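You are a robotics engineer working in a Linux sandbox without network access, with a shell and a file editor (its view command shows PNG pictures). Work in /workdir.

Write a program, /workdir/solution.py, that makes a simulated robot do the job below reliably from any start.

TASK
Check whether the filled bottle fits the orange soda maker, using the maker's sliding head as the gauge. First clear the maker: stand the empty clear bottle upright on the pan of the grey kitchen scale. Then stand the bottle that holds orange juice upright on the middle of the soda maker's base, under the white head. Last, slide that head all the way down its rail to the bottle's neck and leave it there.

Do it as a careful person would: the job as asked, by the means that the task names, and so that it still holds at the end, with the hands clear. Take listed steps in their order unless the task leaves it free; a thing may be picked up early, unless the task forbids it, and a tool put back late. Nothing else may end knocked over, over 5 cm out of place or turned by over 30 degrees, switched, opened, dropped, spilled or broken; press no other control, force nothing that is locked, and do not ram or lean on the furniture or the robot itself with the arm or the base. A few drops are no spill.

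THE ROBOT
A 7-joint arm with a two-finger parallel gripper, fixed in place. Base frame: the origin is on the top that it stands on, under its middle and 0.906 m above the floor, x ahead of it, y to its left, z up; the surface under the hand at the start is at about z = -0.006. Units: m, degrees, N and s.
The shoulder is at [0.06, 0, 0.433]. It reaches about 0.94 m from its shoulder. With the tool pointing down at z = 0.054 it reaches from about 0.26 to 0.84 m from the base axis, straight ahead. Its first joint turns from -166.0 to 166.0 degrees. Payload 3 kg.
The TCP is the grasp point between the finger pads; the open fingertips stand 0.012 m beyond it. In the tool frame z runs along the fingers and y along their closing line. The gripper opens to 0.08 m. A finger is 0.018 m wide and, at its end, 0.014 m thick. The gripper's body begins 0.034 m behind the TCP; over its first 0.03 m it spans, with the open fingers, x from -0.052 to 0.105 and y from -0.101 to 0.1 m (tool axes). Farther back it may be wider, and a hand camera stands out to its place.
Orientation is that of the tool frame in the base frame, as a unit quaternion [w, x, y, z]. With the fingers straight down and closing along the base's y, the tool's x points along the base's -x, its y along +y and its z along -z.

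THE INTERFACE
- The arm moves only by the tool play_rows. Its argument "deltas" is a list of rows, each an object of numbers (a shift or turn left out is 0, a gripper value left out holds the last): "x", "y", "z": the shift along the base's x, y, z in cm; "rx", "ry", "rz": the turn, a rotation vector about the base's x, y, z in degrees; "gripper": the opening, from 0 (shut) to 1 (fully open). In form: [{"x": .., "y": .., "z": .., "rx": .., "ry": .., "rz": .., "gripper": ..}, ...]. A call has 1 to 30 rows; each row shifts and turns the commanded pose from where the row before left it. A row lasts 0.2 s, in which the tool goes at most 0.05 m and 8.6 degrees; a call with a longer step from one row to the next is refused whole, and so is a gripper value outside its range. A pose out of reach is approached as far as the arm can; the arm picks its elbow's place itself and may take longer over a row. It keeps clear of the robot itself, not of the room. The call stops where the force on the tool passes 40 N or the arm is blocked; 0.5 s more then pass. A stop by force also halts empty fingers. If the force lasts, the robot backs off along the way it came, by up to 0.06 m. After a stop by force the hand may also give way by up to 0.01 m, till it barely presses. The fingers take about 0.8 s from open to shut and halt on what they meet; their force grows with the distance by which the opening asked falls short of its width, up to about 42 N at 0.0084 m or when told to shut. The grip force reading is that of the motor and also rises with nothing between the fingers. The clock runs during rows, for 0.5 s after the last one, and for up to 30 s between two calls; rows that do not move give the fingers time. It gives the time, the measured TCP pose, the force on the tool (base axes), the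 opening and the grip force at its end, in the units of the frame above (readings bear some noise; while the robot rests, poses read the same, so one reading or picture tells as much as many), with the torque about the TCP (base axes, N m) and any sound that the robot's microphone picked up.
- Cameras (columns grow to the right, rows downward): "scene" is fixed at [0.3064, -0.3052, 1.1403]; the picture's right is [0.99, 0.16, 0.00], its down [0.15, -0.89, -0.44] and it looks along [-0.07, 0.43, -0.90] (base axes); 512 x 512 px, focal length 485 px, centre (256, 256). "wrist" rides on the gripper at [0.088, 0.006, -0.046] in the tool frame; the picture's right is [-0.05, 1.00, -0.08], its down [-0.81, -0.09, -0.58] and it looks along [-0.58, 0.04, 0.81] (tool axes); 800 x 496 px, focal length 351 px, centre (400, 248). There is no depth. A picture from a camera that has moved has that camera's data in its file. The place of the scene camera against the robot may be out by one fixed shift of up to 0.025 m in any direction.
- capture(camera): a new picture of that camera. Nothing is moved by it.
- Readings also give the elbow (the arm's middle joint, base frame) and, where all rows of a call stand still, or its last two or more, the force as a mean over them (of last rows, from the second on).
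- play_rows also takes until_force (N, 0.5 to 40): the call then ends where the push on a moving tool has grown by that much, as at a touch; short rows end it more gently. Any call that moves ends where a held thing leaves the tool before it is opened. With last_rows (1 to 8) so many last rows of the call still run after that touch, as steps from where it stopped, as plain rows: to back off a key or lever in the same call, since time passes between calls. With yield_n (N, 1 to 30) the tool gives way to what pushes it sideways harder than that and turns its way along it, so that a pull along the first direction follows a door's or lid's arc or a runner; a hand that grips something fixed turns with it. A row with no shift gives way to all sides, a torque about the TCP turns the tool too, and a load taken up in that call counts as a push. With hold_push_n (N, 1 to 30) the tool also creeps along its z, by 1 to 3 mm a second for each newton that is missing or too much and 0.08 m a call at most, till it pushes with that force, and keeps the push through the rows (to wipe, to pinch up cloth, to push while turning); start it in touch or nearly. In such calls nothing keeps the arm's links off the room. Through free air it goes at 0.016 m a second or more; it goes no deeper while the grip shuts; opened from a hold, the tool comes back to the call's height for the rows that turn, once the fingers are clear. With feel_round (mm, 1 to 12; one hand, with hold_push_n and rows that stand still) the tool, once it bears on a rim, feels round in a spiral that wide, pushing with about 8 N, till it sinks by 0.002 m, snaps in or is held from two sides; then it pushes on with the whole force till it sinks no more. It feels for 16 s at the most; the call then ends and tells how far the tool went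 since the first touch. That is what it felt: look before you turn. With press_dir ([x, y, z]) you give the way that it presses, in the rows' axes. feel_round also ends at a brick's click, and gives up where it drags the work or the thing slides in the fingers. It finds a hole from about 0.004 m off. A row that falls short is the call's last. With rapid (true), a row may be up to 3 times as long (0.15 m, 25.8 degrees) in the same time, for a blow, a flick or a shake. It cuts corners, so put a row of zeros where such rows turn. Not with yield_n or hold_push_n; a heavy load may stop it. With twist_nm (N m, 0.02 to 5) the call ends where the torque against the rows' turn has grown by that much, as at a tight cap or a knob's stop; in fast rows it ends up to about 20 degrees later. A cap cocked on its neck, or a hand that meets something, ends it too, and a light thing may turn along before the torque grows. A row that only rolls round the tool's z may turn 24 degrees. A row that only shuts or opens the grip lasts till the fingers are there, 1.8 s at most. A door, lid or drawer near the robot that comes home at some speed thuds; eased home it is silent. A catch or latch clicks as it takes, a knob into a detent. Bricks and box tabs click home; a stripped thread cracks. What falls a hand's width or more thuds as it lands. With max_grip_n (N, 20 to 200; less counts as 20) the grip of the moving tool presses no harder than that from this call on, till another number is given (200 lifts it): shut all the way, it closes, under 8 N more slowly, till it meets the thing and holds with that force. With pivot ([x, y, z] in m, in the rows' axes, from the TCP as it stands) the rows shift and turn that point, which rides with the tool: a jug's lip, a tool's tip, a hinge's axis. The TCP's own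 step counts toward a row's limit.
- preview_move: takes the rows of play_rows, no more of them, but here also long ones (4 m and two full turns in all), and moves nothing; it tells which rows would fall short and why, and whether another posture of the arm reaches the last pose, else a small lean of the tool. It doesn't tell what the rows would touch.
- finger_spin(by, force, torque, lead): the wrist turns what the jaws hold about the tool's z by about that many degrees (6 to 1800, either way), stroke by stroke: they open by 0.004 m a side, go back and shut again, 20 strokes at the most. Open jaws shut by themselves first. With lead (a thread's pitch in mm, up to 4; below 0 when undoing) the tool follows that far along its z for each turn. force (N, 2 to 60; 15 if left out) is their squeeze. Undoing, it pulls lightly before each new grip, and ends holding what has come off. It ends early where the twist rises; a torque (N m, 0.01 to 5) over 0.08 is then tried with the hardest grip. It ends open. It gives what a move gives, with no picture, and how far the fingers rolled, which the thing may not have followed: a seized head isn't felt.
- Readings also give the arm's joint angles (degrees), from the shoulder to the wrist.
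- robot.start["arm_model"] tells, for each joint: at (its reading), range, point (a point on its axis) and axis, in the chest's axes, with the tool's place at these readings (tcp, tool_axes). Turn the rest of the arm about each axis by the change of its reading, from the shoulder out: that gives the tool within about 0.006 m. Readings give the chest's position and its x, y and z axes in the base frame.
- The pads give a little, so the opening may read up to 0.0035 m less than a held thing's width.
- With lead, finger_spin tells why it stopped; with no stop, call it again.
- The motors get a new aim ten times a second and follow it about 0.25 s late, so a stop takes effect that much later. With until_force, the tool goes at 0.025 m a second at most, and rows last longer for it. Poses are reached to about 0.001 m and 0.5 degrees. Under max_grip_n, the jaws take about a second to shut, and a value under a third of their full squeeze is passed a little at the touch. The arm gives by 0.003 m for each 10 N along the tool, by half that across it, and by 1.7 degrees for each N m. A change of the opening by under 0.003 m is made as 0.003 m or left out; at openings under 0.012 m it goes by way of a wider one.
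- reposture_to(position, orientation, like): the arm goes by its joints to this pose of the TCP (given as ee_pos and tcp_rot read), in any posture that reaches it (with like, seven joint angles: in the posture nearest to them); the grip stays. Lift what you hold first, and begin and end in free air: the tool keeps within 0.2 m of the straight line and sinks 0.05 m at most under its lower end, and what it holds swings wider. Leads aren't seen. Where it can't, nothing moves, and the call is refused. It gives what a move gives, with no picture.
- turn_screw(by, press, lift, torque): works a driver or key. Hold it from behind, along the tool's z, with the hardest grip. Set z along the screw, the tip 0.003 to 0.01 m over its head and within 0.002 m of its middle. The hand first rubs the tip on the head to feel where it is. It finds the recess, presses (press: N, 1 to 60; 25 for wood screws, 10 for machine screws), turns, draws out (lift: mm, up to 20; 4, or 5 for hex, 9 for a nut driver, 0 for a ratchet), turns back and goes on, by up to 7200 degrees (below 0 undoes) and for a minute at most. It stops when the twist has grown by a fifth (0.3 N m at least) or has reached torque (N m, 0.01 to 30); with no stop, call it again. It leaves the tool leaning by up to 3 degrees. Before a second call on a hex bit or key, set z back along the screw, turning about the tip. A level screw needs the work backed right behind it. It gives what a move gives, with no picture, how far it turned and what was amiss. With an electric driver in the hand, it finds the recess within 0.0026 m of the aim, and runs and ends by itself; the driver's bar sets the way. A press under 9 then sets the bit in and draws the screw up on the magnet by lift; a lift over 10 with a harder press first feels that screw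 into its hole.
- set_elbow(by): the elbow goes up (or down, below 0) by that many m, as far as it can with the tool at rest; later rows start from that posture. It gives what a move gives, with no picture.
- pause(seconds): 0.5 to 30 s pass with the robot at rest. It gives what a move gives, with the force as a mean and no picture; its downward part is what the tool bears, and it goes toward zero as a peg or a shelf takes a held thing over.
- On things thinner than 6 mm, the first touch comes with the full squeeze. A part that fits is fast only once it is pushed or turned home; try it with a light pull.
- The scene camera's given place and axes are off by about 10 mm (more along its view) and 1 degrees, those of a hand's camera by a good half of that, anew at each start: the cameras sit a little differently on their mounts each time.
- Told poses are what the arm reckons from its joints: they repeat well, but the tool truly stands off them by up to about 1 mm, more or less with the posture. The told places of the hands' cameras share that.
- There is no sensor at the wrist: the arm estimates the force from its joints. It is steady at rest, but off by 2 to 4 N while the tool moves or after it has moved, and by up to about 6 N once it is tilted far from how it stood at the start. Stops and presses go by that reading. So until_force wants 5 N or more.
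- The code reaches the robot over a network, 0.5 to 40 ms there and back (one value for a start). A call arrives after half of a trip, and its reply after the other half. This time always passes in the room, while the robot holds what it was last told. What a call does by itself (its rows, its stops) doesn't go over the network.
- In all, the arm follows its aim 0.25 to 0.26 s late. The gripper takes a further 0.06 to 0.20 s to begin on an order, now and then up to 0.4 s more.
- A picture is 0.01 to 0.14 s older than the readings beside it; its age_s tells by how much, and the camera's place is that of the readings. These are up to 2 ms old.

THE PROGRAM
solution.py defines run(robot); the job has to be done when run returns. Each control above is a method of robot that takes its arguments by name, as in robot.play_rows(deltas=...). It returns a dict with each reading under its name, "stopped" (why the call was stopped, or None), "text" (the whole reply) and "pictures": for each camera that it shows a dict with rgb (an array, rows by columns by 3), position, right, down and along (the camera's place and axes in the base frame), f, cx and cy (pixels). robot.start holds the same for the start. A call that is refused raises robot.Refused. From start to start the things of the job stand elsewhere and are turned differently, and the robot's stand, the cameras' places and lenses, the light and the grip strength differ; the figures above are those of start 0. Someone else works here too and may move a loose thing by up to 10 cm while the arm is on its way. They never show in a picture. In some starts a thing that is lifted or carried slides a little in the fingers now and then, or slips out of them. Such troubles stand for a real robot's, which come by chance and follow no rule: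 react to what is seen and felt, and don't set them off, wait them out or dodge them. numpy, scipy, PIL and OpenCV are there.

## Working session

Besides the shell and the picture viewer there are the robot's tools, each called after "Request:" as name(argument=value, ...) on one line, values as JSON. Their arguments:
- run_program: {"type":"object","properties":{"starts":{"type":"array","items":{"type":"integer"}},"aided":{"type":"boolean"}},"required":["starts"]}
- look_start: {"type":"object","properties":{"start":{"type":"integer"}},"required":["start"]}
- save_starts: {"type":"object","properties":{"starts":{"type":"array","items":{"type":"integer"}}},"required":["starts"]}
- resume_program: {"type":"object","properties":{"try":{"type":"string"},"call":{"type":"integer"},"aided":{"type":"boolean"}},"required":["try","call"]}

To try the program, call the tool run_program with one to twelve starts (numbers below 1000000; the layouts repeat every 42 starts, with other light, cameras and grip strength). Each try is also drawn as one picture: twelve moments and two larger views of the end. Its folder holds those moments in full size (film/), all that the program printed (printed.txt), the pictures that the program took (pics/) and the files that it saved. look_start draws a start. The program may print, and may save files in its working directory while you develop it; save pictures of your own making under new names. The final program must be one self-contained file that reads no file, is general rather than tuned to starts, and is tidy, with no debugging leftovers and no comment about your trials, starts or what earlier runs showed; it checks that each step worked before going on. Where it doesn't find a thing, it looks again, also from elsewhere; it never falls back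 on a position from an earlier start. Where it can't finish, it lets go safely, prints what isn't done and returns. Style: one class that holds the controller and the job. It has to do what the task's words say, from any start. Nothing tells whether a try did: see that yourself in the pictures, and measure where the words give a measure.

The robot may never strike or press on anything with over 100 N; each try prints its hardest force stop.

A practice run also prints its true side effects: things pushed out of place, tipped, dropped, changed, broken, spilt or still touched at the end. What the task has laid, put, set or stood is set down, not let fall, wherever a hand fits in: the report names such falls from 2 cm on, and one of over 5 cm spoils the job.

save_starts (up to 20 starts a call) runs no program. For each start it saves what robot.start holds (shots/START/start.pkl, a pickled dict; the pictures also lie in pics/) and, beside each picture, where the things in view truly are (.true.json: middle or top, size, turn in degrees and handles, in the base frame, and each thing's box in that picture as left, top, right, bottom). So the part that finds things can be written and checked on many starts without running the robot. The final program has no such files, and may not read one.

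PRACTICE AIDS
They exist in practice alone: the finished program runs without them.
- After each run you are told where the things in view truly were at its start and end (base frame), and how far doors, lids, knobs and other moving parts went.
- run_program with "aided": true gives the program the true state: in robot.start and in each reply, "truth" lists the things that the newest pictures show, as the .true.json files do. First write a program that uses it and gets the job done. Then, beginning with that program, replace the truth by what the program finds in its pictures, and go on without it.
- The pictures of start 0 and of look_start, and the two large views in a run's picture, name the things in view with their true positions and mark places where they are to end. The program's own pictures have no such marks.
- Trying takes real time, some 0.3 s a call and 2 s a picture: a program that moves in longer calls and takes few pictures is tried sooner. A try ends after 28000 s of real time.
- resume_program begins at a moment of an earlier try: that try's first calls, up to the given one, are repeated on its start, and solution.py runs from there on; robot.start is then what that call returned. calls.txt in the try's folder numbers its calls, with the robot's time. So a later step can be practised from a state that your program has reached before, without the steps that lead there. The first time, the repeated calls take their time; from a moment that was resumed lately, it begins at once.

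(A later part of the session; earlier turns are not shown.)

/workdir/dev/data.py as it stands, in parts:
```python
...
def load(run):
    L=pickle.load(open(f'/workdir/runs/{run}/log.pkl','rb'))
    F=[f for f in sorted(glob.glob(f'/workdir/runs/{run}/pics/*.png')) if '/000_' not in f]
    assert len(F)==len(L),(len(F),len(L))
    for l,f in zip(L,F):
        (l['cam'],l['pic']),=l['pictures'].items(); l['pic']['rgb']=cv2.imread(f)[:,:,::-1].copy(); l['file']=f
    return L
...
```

View /workdir/dev/m.png

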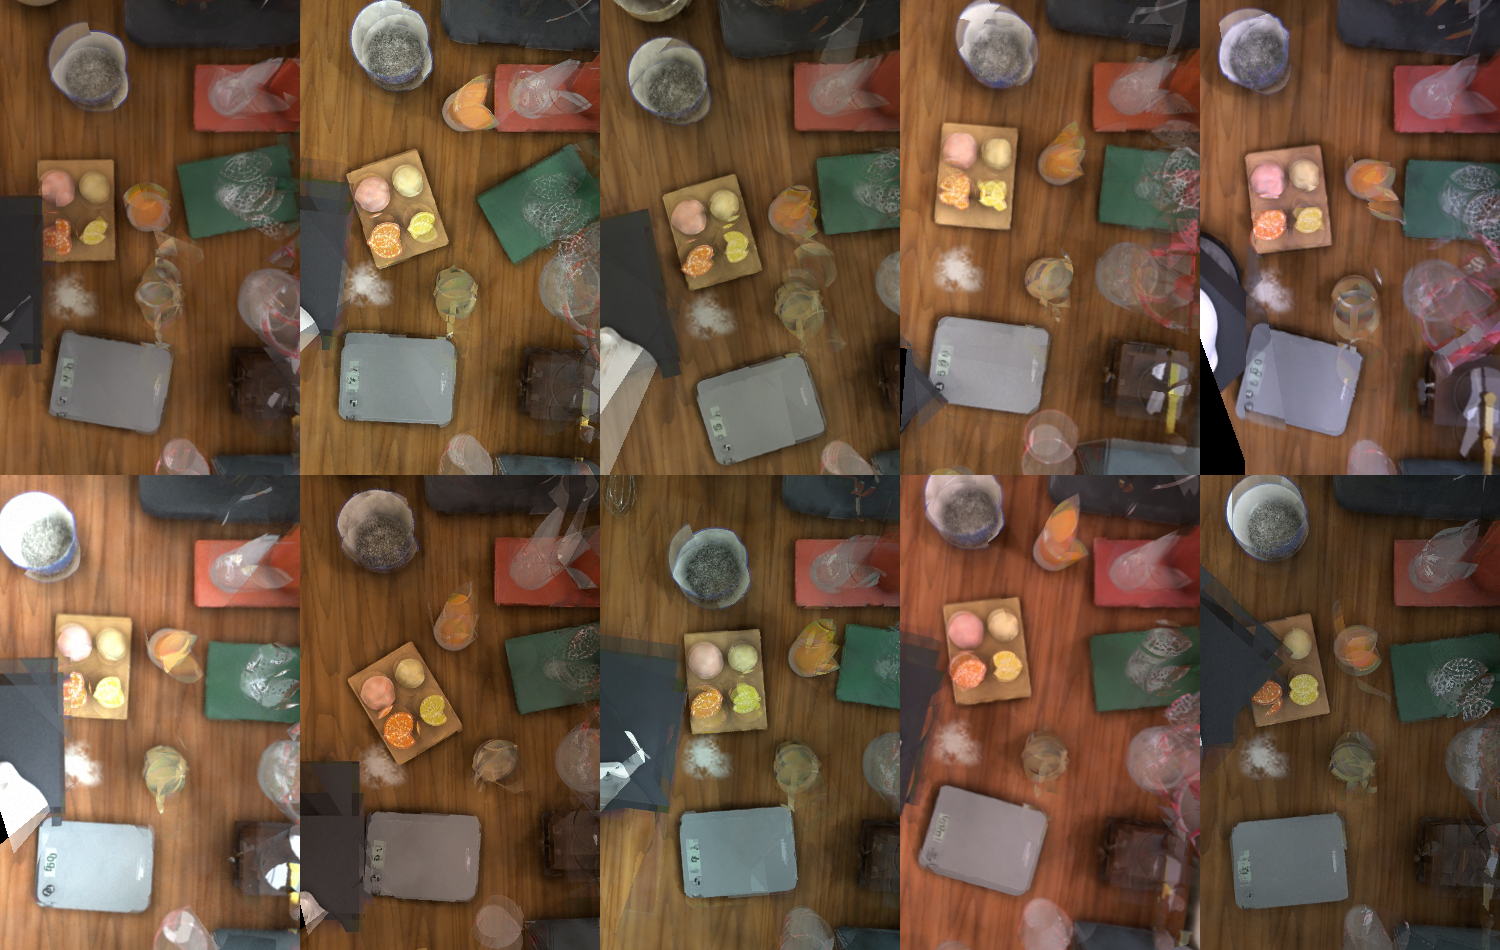

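```bash
cd /workdir && ls -la . src dev runs && cat src/head.py src/motion.py
```

```text
.:
total 60
drwxr-xr-x  8 agent agent  4096 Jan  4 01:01 .
drwxr-xr-x 22 root  root   4096 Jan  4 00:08 ..
drwxr-xr-x  2 agent agent  4096 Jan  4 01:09 dev
drwxr-xr-x  2 agent agent  4096 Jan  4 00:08 pics
drwxr-xr-x 16 agent agent  4096 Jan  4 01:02 runs
drwxr-xr-x 32 agent agent  4096 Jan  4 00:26 shots
-rw-r--r--  1 agent agent 24225 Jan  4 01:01 solution.py
drwxr-xr-x  2 agent agent  4096 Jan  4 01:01 src
drwxr-xr-x  3 agent agent  4096 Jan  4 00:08 start0

dev:
total 43256
drwxr-xr-x 2 agent agent     4096 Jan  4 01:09 .
drwxr-xr-x 8 agent agent     4096 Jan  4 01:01 ..
-rw-r--r-- 1 agent agent 10717810 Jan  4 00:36 V0.pkl
-rw-r--r-- 1 agent agent     1018 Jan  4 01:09 data.py
-rw-r--r-- 1 agent agent      977 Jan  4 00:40 fake.py
-rw-r--r-- 1 agent agent     1005 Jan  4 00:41 fam.py
-rw-r--r-- 1 agent agent     2524 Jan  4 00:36 lib.py
-rw-r--r-- 1 agent agent  2290437 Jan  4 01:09 m.png
-rw-r--r-- 1 agent agent      751 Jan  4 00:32 s2.py
-rw-r--r-- 1 agent agent      584 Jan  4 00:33 s3.py
-rw-r--r-- 1 agent agent      881 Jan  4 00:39 s4.py
-rw-r--r-- 1 agent agent  2811879 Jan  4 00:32 scene0.png
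-rw-r--r-- 1 agent agent  2673182 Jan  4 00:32 scene1.png
-rw-r--r-- 1 agent agent  2601709 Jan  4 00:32 scene2.png
-rw-r--r-- 1 agent agent  2650799 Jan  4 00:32 scene3.png
-rw-r--r-- 1 agent agent  2727455 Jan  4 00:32 scene4.png
-rw-r--r-- 1 agent agent      899 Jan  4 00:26 summ.py
-rw-r--r-- 1 agent agent    45637 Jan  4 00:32 summ.txt
-rw-r--r-- 1 agent agent     1795 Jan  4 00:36 t1.py
-rw-r--r-- 1 agent agent     1486 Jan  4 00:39 t2.py
-rw-r--r-- 1 agent agent     1336 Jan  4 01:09 t3.py
-rw-r--r-- 1 agent agent       96 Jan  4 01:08 tr.sh
-rw-r--r-- 1 agent agent  3603799 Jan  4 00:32 wrist0.png
-rw-r--r-- 1 agent agent  3830783 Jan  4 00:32 wrist1.png
-rw-r--r-- 1 agent agent  3412340 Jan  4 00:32 wrist2.png
-rw-r--r-- 1 agent agent  3443445 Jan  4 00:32 wrist3.png
-rw-r--r-- 1 agent agent  3395612 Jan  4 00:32 wrist4.png

runs:
total 64
drwxr-xr-x 16 agent agent 4096 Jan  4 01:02 .
drwxr-xr-x  8 agent agent 4096 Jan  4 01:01 ..
drwxr-xr-x  4 agent agent 4096 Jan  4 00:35 003_start0
drwxr-xr-x  4 agent agent 4096 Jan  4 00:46 004_start3
drwxr-xr-x  4 agent agent 4096 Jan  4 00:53 005_start3
drwxr-xr-x  4 agent agent 4096 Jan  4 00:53 005_start4
drwxr-xr-x  4 agent agent 4096 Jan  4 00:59 006_start3
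drwxr-xr-x  4 agent agent 4096 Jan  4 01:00 006_start4
drwxr-xr-x  4 agent agent 4096 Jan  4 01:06 007_start1
drwxr-xr-x  4 agent agent 4096 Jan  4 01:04 007_start11
drwxr-xr-x  4 agent agent 4096 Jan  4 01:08 007_start15
drwxr-xr-x  4 agent agent 4096 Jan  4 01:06 007_start2
drwxr-xr-x  4 agent agent 4096 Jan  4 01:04 007_start20
drwxr-xr-x  4 agent agent 4096 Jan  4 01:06 007_start25
drwxr-xr-x  4 agent agent 4096 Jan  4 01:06 007_start29
drwxr-xr-x  4 agent agent 4096 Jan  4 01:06 007_start8

src:
total 52
drwxr-xr-x 2 agent agent  4096 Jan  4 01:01 .
drwxr-xr-x 8 agent agent  4096 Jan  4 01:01 ..
-rw-r--r-- 1 agent agent  1004 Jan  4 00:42 aided.py
-rw-r--r-- 1 agent agent   444 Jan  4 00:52 devrun.py
-rw-r--r-- 1 agent agent  1578 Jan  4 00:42 exp1.py
-rw-r--r-- 1 agent agent  5451 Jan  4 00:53 exp2.py
-rw-r--r-- 1 agent agent  2052 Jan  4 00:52 head.py
-rw-r--r-- 1 agent agent 13151 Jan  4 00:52 motion.py
-rw-r--r-- 1 agent agent  2123 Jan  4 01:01 spy.py
"""Clear the soda maker, stand the juice bottle in it and slide its head down."""

from types import SimpleNamespace

import cv2
import numpy as np
from scipy.linalg import block_diag
from scipy.optimize import least_squares
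from scipy.spatial.transform import Rotation

UP = np.array([0.0, 0.0, 1.0])

# Sizes in m. The maker's frame has its origin where a bottle stands and x toward the column.
BOTTLE_HEIGHT = 0.206
BOTTLE_RADIUS = 0.0385
NECK_RADIUS = 0.022
BOTTLE_PROFILE = ((0.0, 0.125, 0.183, BOTTLE_HEIGHT), (BOTTLE_RADIUS, BOTTLE_RADIUS, NECK_RADIUS, NECK_RADIUS))
BASE_THICKNESS = 0.016
SCALE_THICKNESS = 0.018
HEAD_BOTTOM, HEAD_TOP, HEAD_TRAVEL = 0.283, 0.319, 0.075

# A bottle is taken by its neck with the fingers this far below level, so that the hand fits under the head.
GRIP_HEIGHT = 0.195
GRIP_PITCH = np.radians(20)

# Spheres that cover the hand and the last link: x, y, z in the tool frame, and radius.
HAND_SPHERES = np.array(
    [(0, y, z, r) for y in (-0.08, -0.04, 0, 0.04, 0.08) for z, r in ((-0.054, 0.022), (-0.08, 0.028))]
    + [(0, y, -0.008, 0.014) for y in (-0.05, 0.05)]
    + [(0.093, 0, -0.054, 0.022), (0.06, 0, -0.08, 0.014), (-0.034, 0, -0.08, 0.024),
       (0.04, -0.04, -0.125, 0.03), (0, 0, -0.145, 0.047), (0, 0, -0.2, 0.05), (0, 0, -0.25, 0.055)])
SAFE_GAP = 0.03

# Kinds of posture: hand hanging down, and hand reaching in from the side with the wrist above it.
DOWN_POSTURE = np.radians([0, -15, 0, 125, 0, 65, 0])
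SIDE_POSTURE = np.radians([0, 22, 0, 138, -95, 65, -190])


class Failure(Exception):
    pass


class SodaJob:
    """Controller and job: find the things, plan round them, move and check each step."""

    def __init__(self, robot):
        self.robot = robot
        self.now = robot.start
        self.arm = {key: np.array(value, float) for key, value in robot.start["arm_model"].items()}
        self.chest = np.array(robot.start["chest position"])
        self.shoulder = self.chest + self.arm["point"][1]
        self.places = {}
        self.held = None
        self.load = None

    # ------------------------------------------------------------------ geometry

    @property
    def position(self):
        return np.array(self.now["ee_pos"])

    @property
    def rotation(self):
        return Rotation.from_quat(self.now["tcp_rot"], scalar_first=True).as_matrix()

    @property
    def joints(self):
        return np.radians(self.now["joint angles"])

    @staticmethod
    def heading(angle):
        return np.stack([np.cos(angle), np.sin(angle), np.zeros_like(angle)], -1)

    @staticmethod
    def turned(points, yaw):
        """Points turned about the vertical."""
        x, y, z = np.moveaxis(np.asarray(points, float), -1, 0)
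        cos, sin = np.cos(yaw), np.sin(yaw)
        return np.stack(np.broadcast_arrays(cos * x - sin * y, sin * x + cos * y, z), -1)

    def on(self, place, points):
        """Points of a thing's own frame in the base frame; a place is x, y, z and yaw."""
        return place[..., :3] + self.turned(points, place[..., 3])

    def bearing(self, point):
        return np.arctan2(point[1] - self.shoulder[1], point[0] - self.shoulder[0])

    def tool(self, azimuth, pitch):
        """Tool orientation: fingers along an azimuth, pitched down, closing level, camera underneath."""
        ahead = self.heading(azimuth)
        z = ahead * np.cos(pitch) - UP * np.sin(pitch)
        x = -ahead * np.sin(pitch) - UP * np.cos(pitch)
        return np.stack([x, np.cross(z, x), z], -1)

    # ------------------------------------------------------------------ planning

    def forward(self, joints):
        """TCP, tool orientation, and each joint's point and axis, for a batch of postures."""
        turn = np.tile(np.eye(3), (len(joints), 1, 1))
        shift = np.tile(self.chest, (len(joints), 1))
        points, axes = [], []
        for angle, point, axis in zip((joints - np.radians(self.arm["at"])).T, self.arm["point"], self.arm["axis"]):
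            points.append(turn @ point + shift)
            axes.append(turn @ axis)
            turn = turn @ Rotation.from_rotvec(np.outer(angle, axis)).as_matrix()
            shift = points[-1] - turn @ point
        return turn @ self.arm["tcp"] + shift, turn @ self.arm["tool_axes"].T, points, axes

    def obstacles(self):
        """Upright rounded blocks to keep off: x, y, yaw, half length, half width, radius, bottom, top."""
        blocks = [(*self.shoulder[:2], 0, 0, 0, 0.11, -1, self.shoulder[2] + 0.08),
                  (-0.03, 0.03, 0, 0.18, 0.17, 0, -1, 0.1),
                  (-0.16, 0.16, 0, 0, 0, 0.05, -1, 2)]

        def add(place, x, y, length, width, radius, bottom, top):
            middle = self.on(place, (x, y, 0))
            blocks.append((*middle[:2], place[3], length, width, radius, middle[2] + bottom, middle[2] + top))

        if "maker" not in self.places:
            return np.array(blocks + [(0, 0, 0, 2, 2, 0, -1, 0.43)])
        maker = self.places["maker"]
        add(maker, 0.122, 0, 0, 0, 0.045, -1, 0.35)
        add(maker, 0.021, 0, 0.046, 0.023, 0.01, HEAD_BOTTOM, HEAD_TOP)
        add(maker, 0, 0, 0, 0, 0.004, 0.25, HEAD_TOP)
        # The maker stands at a wall in a row of appliances, the nearest as tall as itself.
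        add(maker, 0.7, 0, 0.5, 2, 0, -1, 2)
        add(maker, 0.1, 0.3, 0.26, 0.1, 0.05, -1, 0.35)
        add(maker, 0.2, -0.2, 0.19, 0.02, 0.035, -1, 0.42)
        add(maker, 0.2, -0.7, 0.22, 0.35, 0.06, -1, 0.22)
        for name in ("empty", "juice"):
            if name in self.places and name != self.held:
                add(self.places[name], 0, 0, 0, 0, BOTTLE_RADIUS, -1, 0.15)
                add(self.places[name], 0, 0, 0, 0, NECK_RADIUS, -1, BOTTLE_HEIGHT)
        return np.array(blocks)

    def gaps(self, centres, radii):
        """Distance of spheres from each obstacle."""
        x, y, yaw, length, width, radius, bottom, top = self.obstacles().T
        dx, dy, z = centres[..., :1] - x, centres[..., 1:2] - y, centres[..., 2:]

        def outside(a, b):
            return np.hypot(a.clip(0), b.clip(0)) + np.maximum(a, b).clip(None, 0)

        level = outside(abs(dx * np.cos(yaw) + dy * np.sin(yaw)) - length,
                        abs(dy * np.cos(yaw) - dx * np.sin(yaw)) - width) - radius
        return outside(level, np.maximum(bottom - z, z - top)) - radii[:, None]

    def strain(self, joints, gap=SAFE_GAP):
        """TCP, tool orientation and residuals that grow near obstacles, joint limits and with a low elbow."""
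        tcp, tool, points, axes = self.forward(joints)
        spheres = HAND_SPHERES if self.held is None else np.vstack([HAND_SPHERES, self.load])
        elbow, wrist = points[3], points[5]
        links = [elbow, (elbow + wrist) / 2, wrist + 0.05 * axes[5], wrist - 0.05 * axes[5]]
        centres = np.concatenate([np.stack(links, 1), tcp[:, None] + spheres[:, :3] @ tool.transpose(0, 2, 1)], 1)
        near = (1 - self.gaps(centres, np.r_[0.08, 0.075, 0.065, 0.065, spheres[:, 3]]) / gap).clip(0)
        low, high = np.radians(self.arm["range"]).T
        limit = (np.radians(13) - np.minimum(joints - low, high - joints)).clip(0)
        reach = wrist - self.shoulder
        sideways = np.cross(reach, elbow - self.shoulder)[:, 2] / np.hypot(*reach[:, :2].T)
        posture = np.stack([1.2 * sideways, 10 * (0.27 - wrist[:, 2]).clip(0), 10 * (0.5 - elbow[:, 2]).clip(0),
                            0.1 * joints[:, 2], 0.05 * joints[:, 4]], 1)
        return tcp, tool, np.hstack([np.linalg.norm(near, axis=2), 8 * limit, posture])

    @staticmethod
    def linearised(residuals, joints):
        """Gauss-Newton matrices, gradients and costs of residuals that each depend on one posture."""
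        nudged = joints + 1e-4 * np.vstack([np.zeros(7), np.eye(7)])[:, None]
        values = residuals(nudged.reshape(-1, 7)).reshape(8, len(joints), -1)
        slopes = ((values[1:] - values[0]) / 1e-4).transpose(1, 0, 2)
        return slopes @ slopes.transpose(0, 2, 1), (slopes @ values[0][..., None])[..., 0], (values[0] ** 2).sum(1)

    def postures(self, positions, rotations, seed):
        """For each of some tool poses, the least strained posture of the seed's kind, and its cost."""
        positions = np.broadcast_to(positions, (len(rotations), 3))
        joints = np.tile(seed, (len(rotations), 1))
        joints[:, 0] += self.bearing((positions - 0.2 * rotations[:, :, 2]).T) - self.bearing(self.forward(seed[None])[2][5][0])

        def residuals(batch):
            tcp, tool, strain = self.strain(batch)
            twist = Rotation.from_matrix(tool @ np.tile(rotations, (8, 1, 1)).transpose(0, 2, 1)).as_rotvec()
            return np.hstack([stiffness * (tcp - np.tile(positions, (8, 1))), 0.3 * stiffness * twist, strain])

        for stiffness, damping in zip(np.geomspace(20, 1000, 40), np.geomspace(0.3, 30, 40)):
            matrices, gradients, costs = self.linearised(residuals, joints)
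            step = np.linalg.solve(matrices + damping * np.eye(7), gradients[..., None])[..., 0]
            joints = joints - step / np.maximum(1, abs(step).max(1, keepdims=True) / 0.3)
        return joints, costs

    @staticmethod
    def resampled(path, count):
        """Evenly spaced postures along a path."""
        path = np.asarray(path)
        way = np.r_[0, np.cumsum(np.linalg.norm(np.diff(path, axis=0), axis=1) + 1e-9)]
        return np.stack([np.interp(np.linspace(0, way[-1], count), way, column) for column in path.T], 1)

    def relaxed(self, path, residuals, count=26):
        """A path with the same ends, pulled taut and away from obstacles, and its cost."""
        path = self.resampled(path, count)
        steps = np.diff(np.eye(count), axis=0)
        springs = 6 * steps.T @ steps

        def cost(trial):
            return (residuals(trial) ** 2).sum() + (trial * (springs @ trial)).sum()

        damping, best = 10.0, cost(path)
        for _ in range(60):
            matrices, gradients, _ = self.linearised(residuals, path[1:-1])
            system = block_diag(*matrices) + np.kron(springs[1:-1, 1:-1] + damping * np.eye(count - 2), np.eye(7))
            trial = path.copy()
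            trial[1:-1] -= np.linalg.solve(system, (gradients + (springs @ path)[1:-1]).ravel()).reshape(-1, 7)
            value = cost(trial)
            if value < best:
                path, best, damping = trial, value, damping / 3
            else:
                damping *= 5
        between = (residuals(self.resampled(path, 4 * count)) ** 2).sum() / 4
        return path, between + (path * (springs @ path)).sum()

    # ------------------------------------------------------------------ moving

    def play(self, poses, **options):
        """Go through tool poses by rows; tell whether the last one was reached."""
        positions = np.array([self.position] + [pose[0] for pose in poses])
        turns = Rotation.from_matrix([self.rotation] + [pose[1] for pose in poses])
        steps = np.hstack([100 * np.diff(positions, axis=0), (turns[1:] * turns[:-1].inv()).as_rotvec(degrees=True)])
        rows = [dict(zip(("x", "y", "z", "rx", "ry", "rz"), step)) for step in steps.tolist()]
        for first in range(0, len(rows), 30):
            self.now = self.robot.play_rows(deltas=rows[first:first + 30], **options)
            if self.now["stopped"] or np.linalg.norm(self.position - positions[:first + 31][-1]) > 0.012:
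                return False
        return True

    def glide(self, position, rotation=None, step=0.02, **options):
        """Move the tool in a straight line, by at most `step` a row."""
        shift = position - self.position
        turn = np.zeros(3) if rotation is None else Rotation.from_matrix(rotation @ self.rotation.T).as_rotvec()
        count = int(max(np.linalg.norm(shift) / step, np.linalg.norm(turn) / 0.1)) + 1
        return self.play([(self.position + part * shift, Rotation.from_rotvec(part * turn).as_matrix() @ self.rotation)
                          for part in np.arange(1, count + 1) / count], **options)

    def jaws(self, opening):
        self.now = self.robot.play_rows(deltas=[{"gripper": opening}, {}, {}])

    def travel(self, position, rotation, seed):
        """Take the empty hand to a pose, round the obstacles."""
        goal = self.postures(position, rotation[None], seed)[0][0]

        lowest = min(position[2], self.position[2]) + 0.01

        def residuals(batch):
            tcp, _, strain = self.strain(batch, 2 * SAFE_GAP)
            return np.hstack([strain, 30 * (lowest - tcp[:, 2:]).clip(0)])

        def worst(path):
            return (residuals(self.resampled(path, 40)) ** 2).sum(1).max()

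        start = self.joints
        raised = np.radians([0, -20, 0, -25, 0, 0, 0])
        guesses = ([start, goal], [start, start + raised, goal + raised, goal])
        path = min((self.relaxed(guess, residuals) for guess in guesses), key=lambda result: result[1])[0]
        while len(path) > 1:
            leg = next(index for index in range(len(path) - 1, 0, -1) if index == 1 or (
                abs(path[index] - path[0]).max() < 1 and worst(path[[0, index]]) < worst(path[:index + 1]) + 0.05))
            path = path[leg:]
            tcp, tool = (position, rotation) if len(path) == 1 else (part[0] for part in self.forward(path[:1])[:2])
            try:
                self.now = self.robot.reposture_to(
                    position=tcp.tolist(), orientation=Rotation.from_matrix(tool).as_quat(scalar_first=True).tolist(),
                    like=np.degrees(path[0]).tolist())
            except self.robot.Refused:
                self.glide(tcp, tool)
            if np.linalg.norm(self.position - tcp) > 0.02:
                raise Failure("the arm was stopped on its way")

    def carry(self, position, rotation, floor):
        """Take the held bottle to a pose, upright, with its foot at least as high as `floor` tells."""
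        axis = rotation.T @ UP

        def residuals(batch):
            tcp, tool, strain = self.strain(batch)
            foot = tcp - GRIP_HEIGHT * UP
            return np.hstack([strain, 40 * (tool @ axis)[:, :2], 40 * (floor(foot) - foot[:, 2]).clip(0)[:, None]])

        start = self.joints
        goal = self.postures(position, rotation[None], SIDE_POSTURE)[0][0]
        middle = (position + self.position) / 2
        azimuths = self.bearing(middle) - np.radians([90, 60])
        middle[2] = floor(middle[None])[0] + GRIP_HEIGHT + 0.03
        guesses = [[start, goal]] + [[start, via, goal] for via in self.postures(middle, self.tool(azimuths, GRIP_PITCH), SIDE_POSTURE)[0]]
        path = min((self.relaxed(guess, residuals) for guess in guesses), key=lambda result: result[1])[0]
        tcp, tool, _, _ = self.forward(self.resampled(path, 400))
        self.planned = path
        turns = Rotation.from_matrix(tool)
        effort = np.maximum(np.linalg.norm(np.diff(tcp, axis=0), axis=1) / 0.025, (turns[1:] * turns[:-1].inv()).magnitude() / 0.08)
        way = np.r_[0, np.cumsum(effort)]
        eased = (1 - np.cos(np.linspace(0, np.pi, int(way[-1]) + 4)[1:-1])) / 2
        return self.play([(tcp[i], tool[i]) for i in np.searchsorted(way, eased * way[-1])] + [(position, rotation)])
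```

```bash
cd /workdir && cat src/aided.py src/exp2.py src/spy.py src/devrun.py; cat dev/lib.py dev/data.py dev/fake.py
```

```text
    def know(self):
        T = self.robot.start['truth']
        b = [t for t in T if t['name'] == 'soda bottle']
        e = max(b, key=lambda t: t['centre'][2]); j = min(b, key=lambda t: t['centre'][2])
        p = [t for t in T if t['name'] == 'kitchen scale pan'][0]
        f = lambda t: np.array([*t['centre'][:2], t['foot_top_z'][0], np.radians(t['yaw'] + 90)])
        self.places = dict(maker=f(e), empty=f(e), juice=f(j), scale=np.array([*p['top'], np.radians(p['yaw'] + 90)]))

    def best_azimuth(self, foot, backs=(0, 0.07)):
        az = self.bearing(foot) + np.radians(np.arange(-130, 0, 5))
        R = self.tool(az, GRIP_PITCH)
        sols = [self.postures(foot[:3] + GRIP_HEIGHT * UP - b * R[:, :, 2], R, SIDE_POSTURE) for b in backs]
        cost = sum(c for _, c in sols)
        i = cost.argmin()
        print('azimuth', np.degrees(az[i]).round(), 'rel maker', np.degrees(az[i] - self.places['maker'][3]).round(), cost[i].round(2))
        return az[i], [q[i] for q, _ in sols]

    def snap(self, tag, scene=False):
        self.robot.tag = tag
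        self.now = self.robot.pause(seconds=0.6)
        self.robot.capture(camera='wrist'); self.update()
        if scene:
            self.robot.capture(camera='scene'); self.update()

    def update(self):
        if 'maker' not in self.places: return
        f = lambda t: np.array([*t['centre'][:2], t['foot_top_z'][0], 0])
        for t in self.robot.newest:
            if t['name'] == 'kitchen scale pan': self.places['scale'] = np.array([*t['top'], np.radians(t['yaw'] + 90)])
        b = [f(t) for t in self.robot.newest if t['name'] == 'soda bottle']
        if self.held: self.places[self.held][:3] = self.position - GRIP_HEIGHT * UP
        d = lambda n, p: np.linalg.norm(self.places[n][:3] - p[:3])
        if len(b) == 2:
            if d('empty', b[0]) ** .5 + d('juice', b[1]) ** .5 > d('empty', b[1]) ** .5 + d('juice', b[0]) ** .5: b = b[::-1]
            self.places['empty'], self.places['juice'] = b
        elif b:
            self.places[min(('empty', 'juice'), key=lambda n: d(n, b[0]))] = b[0]

    def pick(self, name, az=None):
        for attempt in range(3):
            foot = self.places[name].copy()
            a = self.best_azimuth(foot, (0, 0.09))[0] if az is None else az
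            R = self.tool(a, GRIP_PITCH); p = foot[:3] + GRIP_HEIGHT * UP
            self.travel(p - 0.09 * R[:, 2], R, SIDE_POSTURE); self.snap('pre ' + name, True)
            if np.linalg.norm(self.places[name][:3] - foot[:3]) > 0.005: continue
            self.glide(p, R); self.snap('at ' + name)
            if np.linalg.norm(self.places[name][:3] - foot[:3]) > 0.005:
                self.glide(p - 0.09 * R[:, 2]); continue
            self.jaws(0)
            self.held = name
            self.load = np.array([(*(R.T @ UP * (h - GRIP_HEIGHT)), r) for h, r in ((0.02, 0.041), (0.065, 0.041), (0.11, 0.041), (0.15, 0.032), (0.19, 0.024))])
            self.glide(p + 0.008 * UP, R, step=0.004); self.snap('held ' + name)
            if self.now['grip_width'] > 0.03: return R
            self.held = None; self.jaws(1); self.glide(p - 0.09 * R[:, 2])
        raise Failure('pick')

    def put(self, p, R):
        self.glide(p - 0.008 * UP, R, step=0.002, until_force=7)
        self.snap('down ' + self.held)
        self.jaws(1); name, self.held = self.held, None
        self.glide(self.position - 0.09 * R[:, 2], R); self.snap('left ' + name, True)

    def check(self, ok):
        if not ok:
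            self.snap('trouble', True); self.now = self.robot.pause(seconds=2); self.snap('trouble', True)
            if self.now['grip_width'] < 0.03: raise Failure('lost')

    def work(self):
        bs = np.radians([65, 20, -25, -70])
        for b, tw in zip(bs[::-1], np.radians([20, -15, 15, -20])):
            self.travel(self.shoulder * (1, 1, 0) + 0.38 * self.heading(b) + 0.52 * UP, self.tool(b + tw, np.radians(110)), DOWN_POSTURE); self.snap('survey')
        self.know(); self.update(); m = self.places['maker']
        for p, az, pitch in (((-0.1, -0.16, 0.46), 65, 88), ((-0.16, -0.04, 0.36), 15, 80), ((-0.14, 0.04, 0.42), -45, 100)):
            self.travel(self.on(m, p), self.tool(m[3] + np.radians(az), np.radians(pitch)), DOWN_POSTURE); self.snap('maker')
        rel = self.turned(self.places['juice'][:3] - m[:3], -m[3])
        if rel[1] > -0.135:
            R = self.pick('juice', m[3] - np.radians(25))
            p = self.on(m, (-0.14, -0.15, GRIP_HEIGHT - BASE_THICKNESS)); R = self.tool(m[3] - np.radians(45), GRIP_PITCH)
            self.check(self.glide(p + 0.008 * UP, R)); self.put(p, R)
        R = self.pick('empty', m[3] + np.radians(3))
        self.check(self.glide(self.position - 0.08 * self.heading(m[3]), R))
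        s = self.places['scale'].copy()
        a = self.best_azimuth(s, (0, 0.09))[0]; R = self.tool(a, GRIP_PITCH); p = s[:3] + GRIP_HEIGHT * UP
        self.check(self.glide(self.position + 0.04 * UP))
        start = self.position
        floor = lambda foot: m[2] + np.minimum(0.14, 0.05 + 2 * np.minimum(np.linalg.norm(foot[:, :2] - start[:2], axis=1), np.linalg.norm(foot[:, :2] - p[:2], axis=1)))
        self.check(self.carry(p + 0.05 * UP, R, floor)); self.snap('over scale', True)
        p = self.places['scale'][:3] + GRIP_HEIGHT * UP
        self.check(self.glide(p + 0.02 * UP, R)); self.put(p, R)
        R = self.pick('juice')
        self.check(self.glide(self.position + 0.018 * UP))
        R = self.tool(m[3] + np.radians(3), GRIP_PITCH); p = m[:3] + GRIP_HEIGHT * UP
        self.check(self.carry(p + 0.012 * UP - 0.12 * self.heading(m[3]), R, lambda foot: np.full(len(foot), m[2] + 0.012))); self.snap('before maker', True)
        self.check(self.glide(p + 0.01 * UP, R)); self.put(p, R)
        R = self.tool(m[3], np.radians(90)); p = self.on(m, (0, 0, HEAD_TOP + 0.012))
        self.travel(self.on(m, (-0.12, -0.04, 0.38)), self.tool(m[3] + np.radians(25), np.radians(80)), DOWN_POSTURE); self.snap('head up')
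        self.travel(p + 0.04 * UP, R, DOWN_POSTURE); self.jaws(0)
        self.glide(p + 0.005 * UP, R)
        self.glide(p - 0.066 * UP, R, step=0.004, until_force=32)
        self.glide(p - 0.085 * UP, R, step=0.001, until_force=12)
        print('HEAD', self.position - m[:3])
        self.glide(p + 0.04 * UP); self.jaws(1)
        self.travel(self.on(m, (-0.12, -0.04, 0.38)), self.tool(m[3] + np.radians(25), np.radians(80)), DOWN_POSTURE); self.snap('head down')


class Spy:
    """Development only: logs calls."""
    def __init__(s, robot):
        s.r = robot; s.start = robot.start; s.Refused = robot.Refused; s.log = []; s.last = robot.start; s.truth = {}; s.tag = ''
        s.note(robot.start)
    def note(s, r):
        if r.get('truth'): s.newest = r['truth']
        for t in r.get('truth') or []:
            n = t['name']; p = np.array(t.get('centre', t.get('top')))
            if n == 'soda bottle':
                if not any(np.allclose(p, o, atol=0.0015) for o in s.truth.setdefault('bottles', [])):
                    s.truth['bottles'].append(p); print('      TRUTH bottle', p, 'tilt', t.get('tilt'))
            else:
                if n in s.truth and not any(w in n for w in ('half', 'egg', 'jar')) and np.linalg.norm(p - s.truth[n].get('centre', s.truth[n].get('top'))) > 0.003: print('      TRUTH moved', n, p)
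                s.truth[n] = t
    def __getattr__(s, name):
        def call(**k):
            try: r = getattr(s.r, name)(**k)
            except s.Refused as e:
                print('   REFUSED', name, e); raise
            if 'ee_pos' in r:
                s.last = r
                known = ('time_s', 'ee_pos', 'tcp_rot', 'force', 'wrist_torque', 'grip_width', 'gripper_force', 'joint angles', 'elbow', 'chest', 'joints allow', 'mean force', 'stops so far')
                print('  ', name[:6], len(k.get('deltas', ())), r['time_s'], r['ee_pos'], 'F', r['force'], 'g', r['grip_width'], r['gripper_force'], np.round(r['joint angles']).astype(int).tolist(), '|'.join(l for l in r['text'].split('\n') if not l.startswith(known)))
            if name == 'capture':
                pics = {c: {a: b for a, b in p.items() if a != 'rgb'} for c, p in r['pictures'].items()}
                s.log.append(dict(tag=s.tag, now={a: b for a, b in s.last.items() if a not in ('pictures', 'truth')}, pictures=pics, truth=r.get('truth')))
                print('   capture', len(s.log) - 1, k['camera'], s.tag)
            s.note(r)
            return r
        return call
    def save(s):
        import pickle; pickle.dump(s.log, open('log.pkl', 'wb'))


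def run(robot):
    import io, contextlib, traceback
    np.set_printoptions(precision=4, suppress=True, linewidth=200)
    out = io.StringIO()
    with contextlib.redirect_stdout(out):
        spy = Spy(robot)
        try:
            SodaJob(spy).work()
        except Exception:
            print(traceback.format_exc())
        spy.save()
    open('trace.txt', 'w').write(out.getvalue())
    print(out.getvalue().strip().split('\n')[-1])
import numpy as np, cv2, pickle, json
from scipy.spatial.transform import Rotation as Ro
from scipy.optimize import least_squares
def rot(r): q=r['tcp_rot']; return Ro.from_quat(list(q[1:])+[q[0]]).as_matrix()
class View:
    def __init__(s,p):
        s.rgb=np.ascontiguousarray(p['rgb']); s.p0=np.array(p['position'],float)
        s.R0=Ro.from_matrix(np.column_stack([p['right'],p['down'],p['along']])).as_matrix()
        s.f=p['f']; s.c=np.array([p['cx'],p['cy']])-0.5; s.set(np.zeros(6))
    def set(s,m):
        s.p=s.p0+s.R0@m[:3]; s.R=s.R0@Ro.from_rotvec(m[3:6]).as_matrix()
    def proj(s,P):
        q=(np.asarray(P)-s.p)@s.R; return q[...,:2]/q[...,2:]*s.f+s.c
    def ray(s,uv):
        uv=np.asarray(uv,float); d=np.concatenate([(uv-s.c)/s.f,np.ones(uv.shape[:-1]+(1,))],-1)@s.R.T
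        return d/np.linalg.norm(d,axis=-1,keepdims=True)
    def plane(s,uv,z):
        d=s.ray(uv); return s.p+d*((z-s.p[2])/d[...,2:])
def calib(V,extra=False):
    sift=cv2.SIFT_create(3000,contrastThreshold=0.015,enable_precise_upscale=True)
    F=[]
    for v in V:
        k,d=sift.detectAndCompute(cv2.cvtColor(v.rgb,cv2.COLOR_RGB2GRAY),None); F.append((np.array([x.pt for x in k]),d))
    bf=cv2.BFMatcher(); M=[]
    for i in range(len(V)):
        for j in range(i):
            if np.linalg.norm(V[i].p0-V[j].p0)<0.03: continue
            m=[a for a,b in bf.knnMatch(F[i][1],F[j][1],k=2) if a.distance<0.75*b.distance]
            if len(m)>8: M.append([i,j,F[i][0][[a.queryIdx for a in m]],F[j][0][[a.trainIdx for a in m]]])
    f0=V[0].f
    def res(x,split=False):
        for v in V:
            v.set(x[:6])
            if extra: v.f=f0*(1+x[6])
        out=[]
        for i,j,a,b in M:
            if extra:
                un=lambda u:V[0].c+(u-V[0].c)*(1+x[7]*(((u-V[0].c)/f0)**2).sum(1,keepdims=True))
                a,b=un(a),un(b)
            ra,rb=V[i].ray(a),V[j].ray(b); t=V[i].p-V[j].p
            na,nb=np.cross(t,ra),np.cross(t,rb)
            out.append(f0*(na*rb).sum(1)/np.sqrt((na**2).sum(1)+(nb**2).sum(1)))
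        return out if split else np.concatenate(out+[x[:3]/0.005*.3,x[3:6]/0.01*.3])
    x=np.zeros(8 if extra else 6)
    for th,sc in((10,2),(2,.4)):
        for m,r in zip(M,res(x,True)):
            k=abs(r)<th; m[2]=m[2][k]; m[3]=m[3][k]
        o=least_squares(res,x,loss='cauchy',f_scale=sc,x_scale=0.005); x=o.x
    r=res(x); print('n',len(r),'med',np.median(abs(r)),'x',np.round(x*1000,2),'sd',np.round(1000*0.4*np.sqrt(np.diag(np.linalg.inv(o.jac.T@o.jac))),2))
    return x
import pickle,glob,cv2,json,numpy as np
def load(run):
    L=pickle.load(open(f'/workdir/runs/{run}/log.pkl','rb'))
    F=[f for f in sorted(glob.glob(f'/workdir/runs/{run}/pics/*.png')) if '/000_' not in f]
    assert len(F)==len(L),(len(F),len(L))
    for l,f in zip(L,F):
        (l['cam'],l['pic']),=l['pictures'].items(); l['pic']['rgb']=cv2.imread(f)[:,:,::-1].copy(); l['file']=f
    return L
def truth(n):
    n%=42
    T=json.load(open(f'/workdir/shots/{n}/pics/000_scene.true.json'))['things']+json.load(open(f'/workdir/shots/{n}/pics/000_wrist.true.json'))['things']
    b=[t for t in T if t['name']=='soda bottle'];e=max(b,key=lambda t:t['centre'][2]);j=min(b,key=lambda t:t['centre'][2]);p=[t for t in T if t['name']=='kitchen scale pan'][0]
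    f=lambda t:np.array([*t['centre'][:2],t['foot_top_z'][0],np.radians(t['yaw']+90)])
    return dict(maker=f(e),empty=f(e),juice=f(j),scale=np.array([*p['top'],np.radians(p['yaw']+90)]))
RUNS=sorted(r.split('/')[-1] for r in glob.glob('/workdir/runs/00[67]*'))
import sys,pickle,json,time,numpy as np
sys.path.insert(0,'/workdir')
from solution import *
np.set_printoptions(precision=3,suppress=True,linewidth=200)
class Fake:
    class Refused(Exception):pass
    def __init__(s,n):
        s.start=pickle.load(open(f'/workdir/shots/{n}/start.pkl','rb'))
        s.start['truth']=json.load(open(f'/workdir/shots/{n}/pics/000_scene.true.json'))['things']+json.load(open(f'/workdir/shots/{n}/pics/000_wrist.true.json'))['things']
if __name__=='__main__':
    j=SodaJob(Fake(0))
    for r,c in pickle.load(open('/workdir/runs/003_start0/log.pkl','rb'))[:5]:
        j.now=r;t,R,_,_=j.forward(j.joints[None]);print(t-j.position,abs(R-j.rotation).max())
    for n in (0,3,4,10,11,19,20,25):
        j=SodaJob(Fake(n));j.know();t=time.time()
        for k in('empty','scale','juice'):
            print(n,k,end=' ');a,q=j.best_azimuth(j.places[k]);print('      ',np.degrees(q[0]).round(),np.degrees(q[1]).round())
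        print(time.time()-t)
```

```bash
cd /workdir && cat dev/t3.py; ls runs/007_start1 runs/007_start1/pics; python -c "
import sys; sys.path.insert(0,'dev')
from data import *
import cv2
L=load('007_start1')
print([(i,l['tag'],l['cam']) for i,l in enumerate(L)])
ims=[l['pic']['rgb'][:,:,::-1] for l in L[:7]]+[cv2.imread('runs/007_start1/pics/000_wrist.png')]
m=np.vstack([np.hstack(ims[i:i+2]) for i in range(0,8,2)])
cv2.imwrite('dev/m.png',m)
"
```

```text
from lib import *
from data import *
np.set_printoptions(precision=2,suppress=True,linewidth=200)
def on(p,q): return p[:3]+Ro.from_euler('z',p[3]).apply(q)
rows=[]
for run in RUNS:
    L=load(run);T=truth(int(run.split('start')[1]))
    V=[View(l['pic']) for l in L[:7]];print(run,end=' ');calib(V)
    def col(P):
        o=[]
        for v in V:
            uv=v.proj(P).round().astype(int);k=(uv>0).all(1)&(uv[:,0]<800)&(uv[:,1]<400)&((P-v.p)@v.R[:,2]>0);o+=list(v.rgb[uv[k,1],uv[k,0]])
        return np.median(o,0).astype(int)
    m=T['maker']
    print('     plate',col(on(m,[(-.055,-.05,0),(-.055,.05,0),(0,-.055,0)])),'column',col(on(m,[(.12,-.02,z) for z in(.1,.15,.2,.25)])),'head',col(on(m,[(0,0,.319),(.04,0,.319)])),'juice',col(on(T['juice'],[(0,0,.03),(0,0,.08)])),'scale',col(on(T['scale'],[(0,0,0),(.04,.04,0)])),'table',col(on(T['scale'],[(0,.11,-.018),(0,-.11,-.018),(-.05,-.11,-.018)])))
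    X,Y=np.meshgrid(np.arange(-.45,.15,.002),np.arange(-.75,.2,.002));P=on(m,np.stack([X,Y,X*0-.016],-1).reshape(-1,3));S=[]
    for v in V:
        uv=v.proj(P).reshape(*X.shape,2).astype('f');im=cv2.remap(v.rgb[:400].astype('f'),uv[...,0],uv[...,1],1,borderValue=(np.nan,)*3);S.append(im)
    rows.append(np.nan_to_num(np.nanmedian(S,0))[::-1,:,::-1])
cv2.imwrite('m.png',np.vstack([np.hstack(rows[:5]),np.hstack(rows[5:])]))
runs/007_start1:
calls.txt
film
film.png
log.pkl
pics
printed.txt
solution.py
trace.txt

runs/007_start1/pics:
000_scene.json
000_scene.png
000_wrist.json
000_wrist.png
005_wrist.json
005_wrist.png
008_wrist.json
008_wrist.png
012_wrist.json
012_wrist.png
015_wrist.json
015_wrist.png
019_wrist.json
019_wrist.png
024_wrist.json
024_wrist.png
027_wrist.json
027_wrist.png
039_wrist.json
039_wrist.png
040_scene.json
040_scene.png
043_wrist.json
043_wrist.png
048_wrist.json
048_wrist.png
056_wrist.json
056_wrist.png
057_scene.json
057_scene.png
061_wrist.json
061_wrist.png
066_wrist.json
066_wrist.png
067_scene.json
067_scene.png
070_wrist.json
070_wrist.png
071_scene.json
071_scene.png
074_wrist.json
074_wrist.png
079_wrist.json
079_wrist.png
084_wrist.json
084_wrist.png
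085_scene.json
085_scene.png
090_wrist.json
090_wrist.png
094_wrist.json
094_wrist.png
095_scene.json
095_scene.png
103_wrist.json
103_wrist.png
116_wrist.json
116_wrist.png
[(0, 'survey', 'wrist'), (1, 'survey', 'wrist'), (2, 'survey', 'wrist'), (3, 'survey', 'wrist'), (4, 'maker', 'wrist'), (5, 'maker', 'wrist'), (6, 'maker', 'wrist'), (7, 'pre empty', 'wrist'), (8, 'pre empty', 'scene'), (9, 'at empty', 'wrist'), (10, 'held empty', 'wrist'), (11, 'over scale', 'wrist'), (12, 'over scale', 'scene'), (13, 'down empty', 'wrist'), (14, 'left empty', 'wrist'), (15, 'left empty', 'scene'), (16, 'pre juice', 'wrist'), (17, 'pre juice', 'scene'), (18, 'at juice', 'wrist'), (19, 'held juice', 'wrist'), (20, 'before maker', 'wrist'), (21, 'before maker', 'scene'), (22, 'down juice', 'wrist'), (23, 'left juice', 'wrist'), (24, 'left juice', 'scene'), (25, 'head up', 'wrist'), (26, 'head down', 'wrist')]
```

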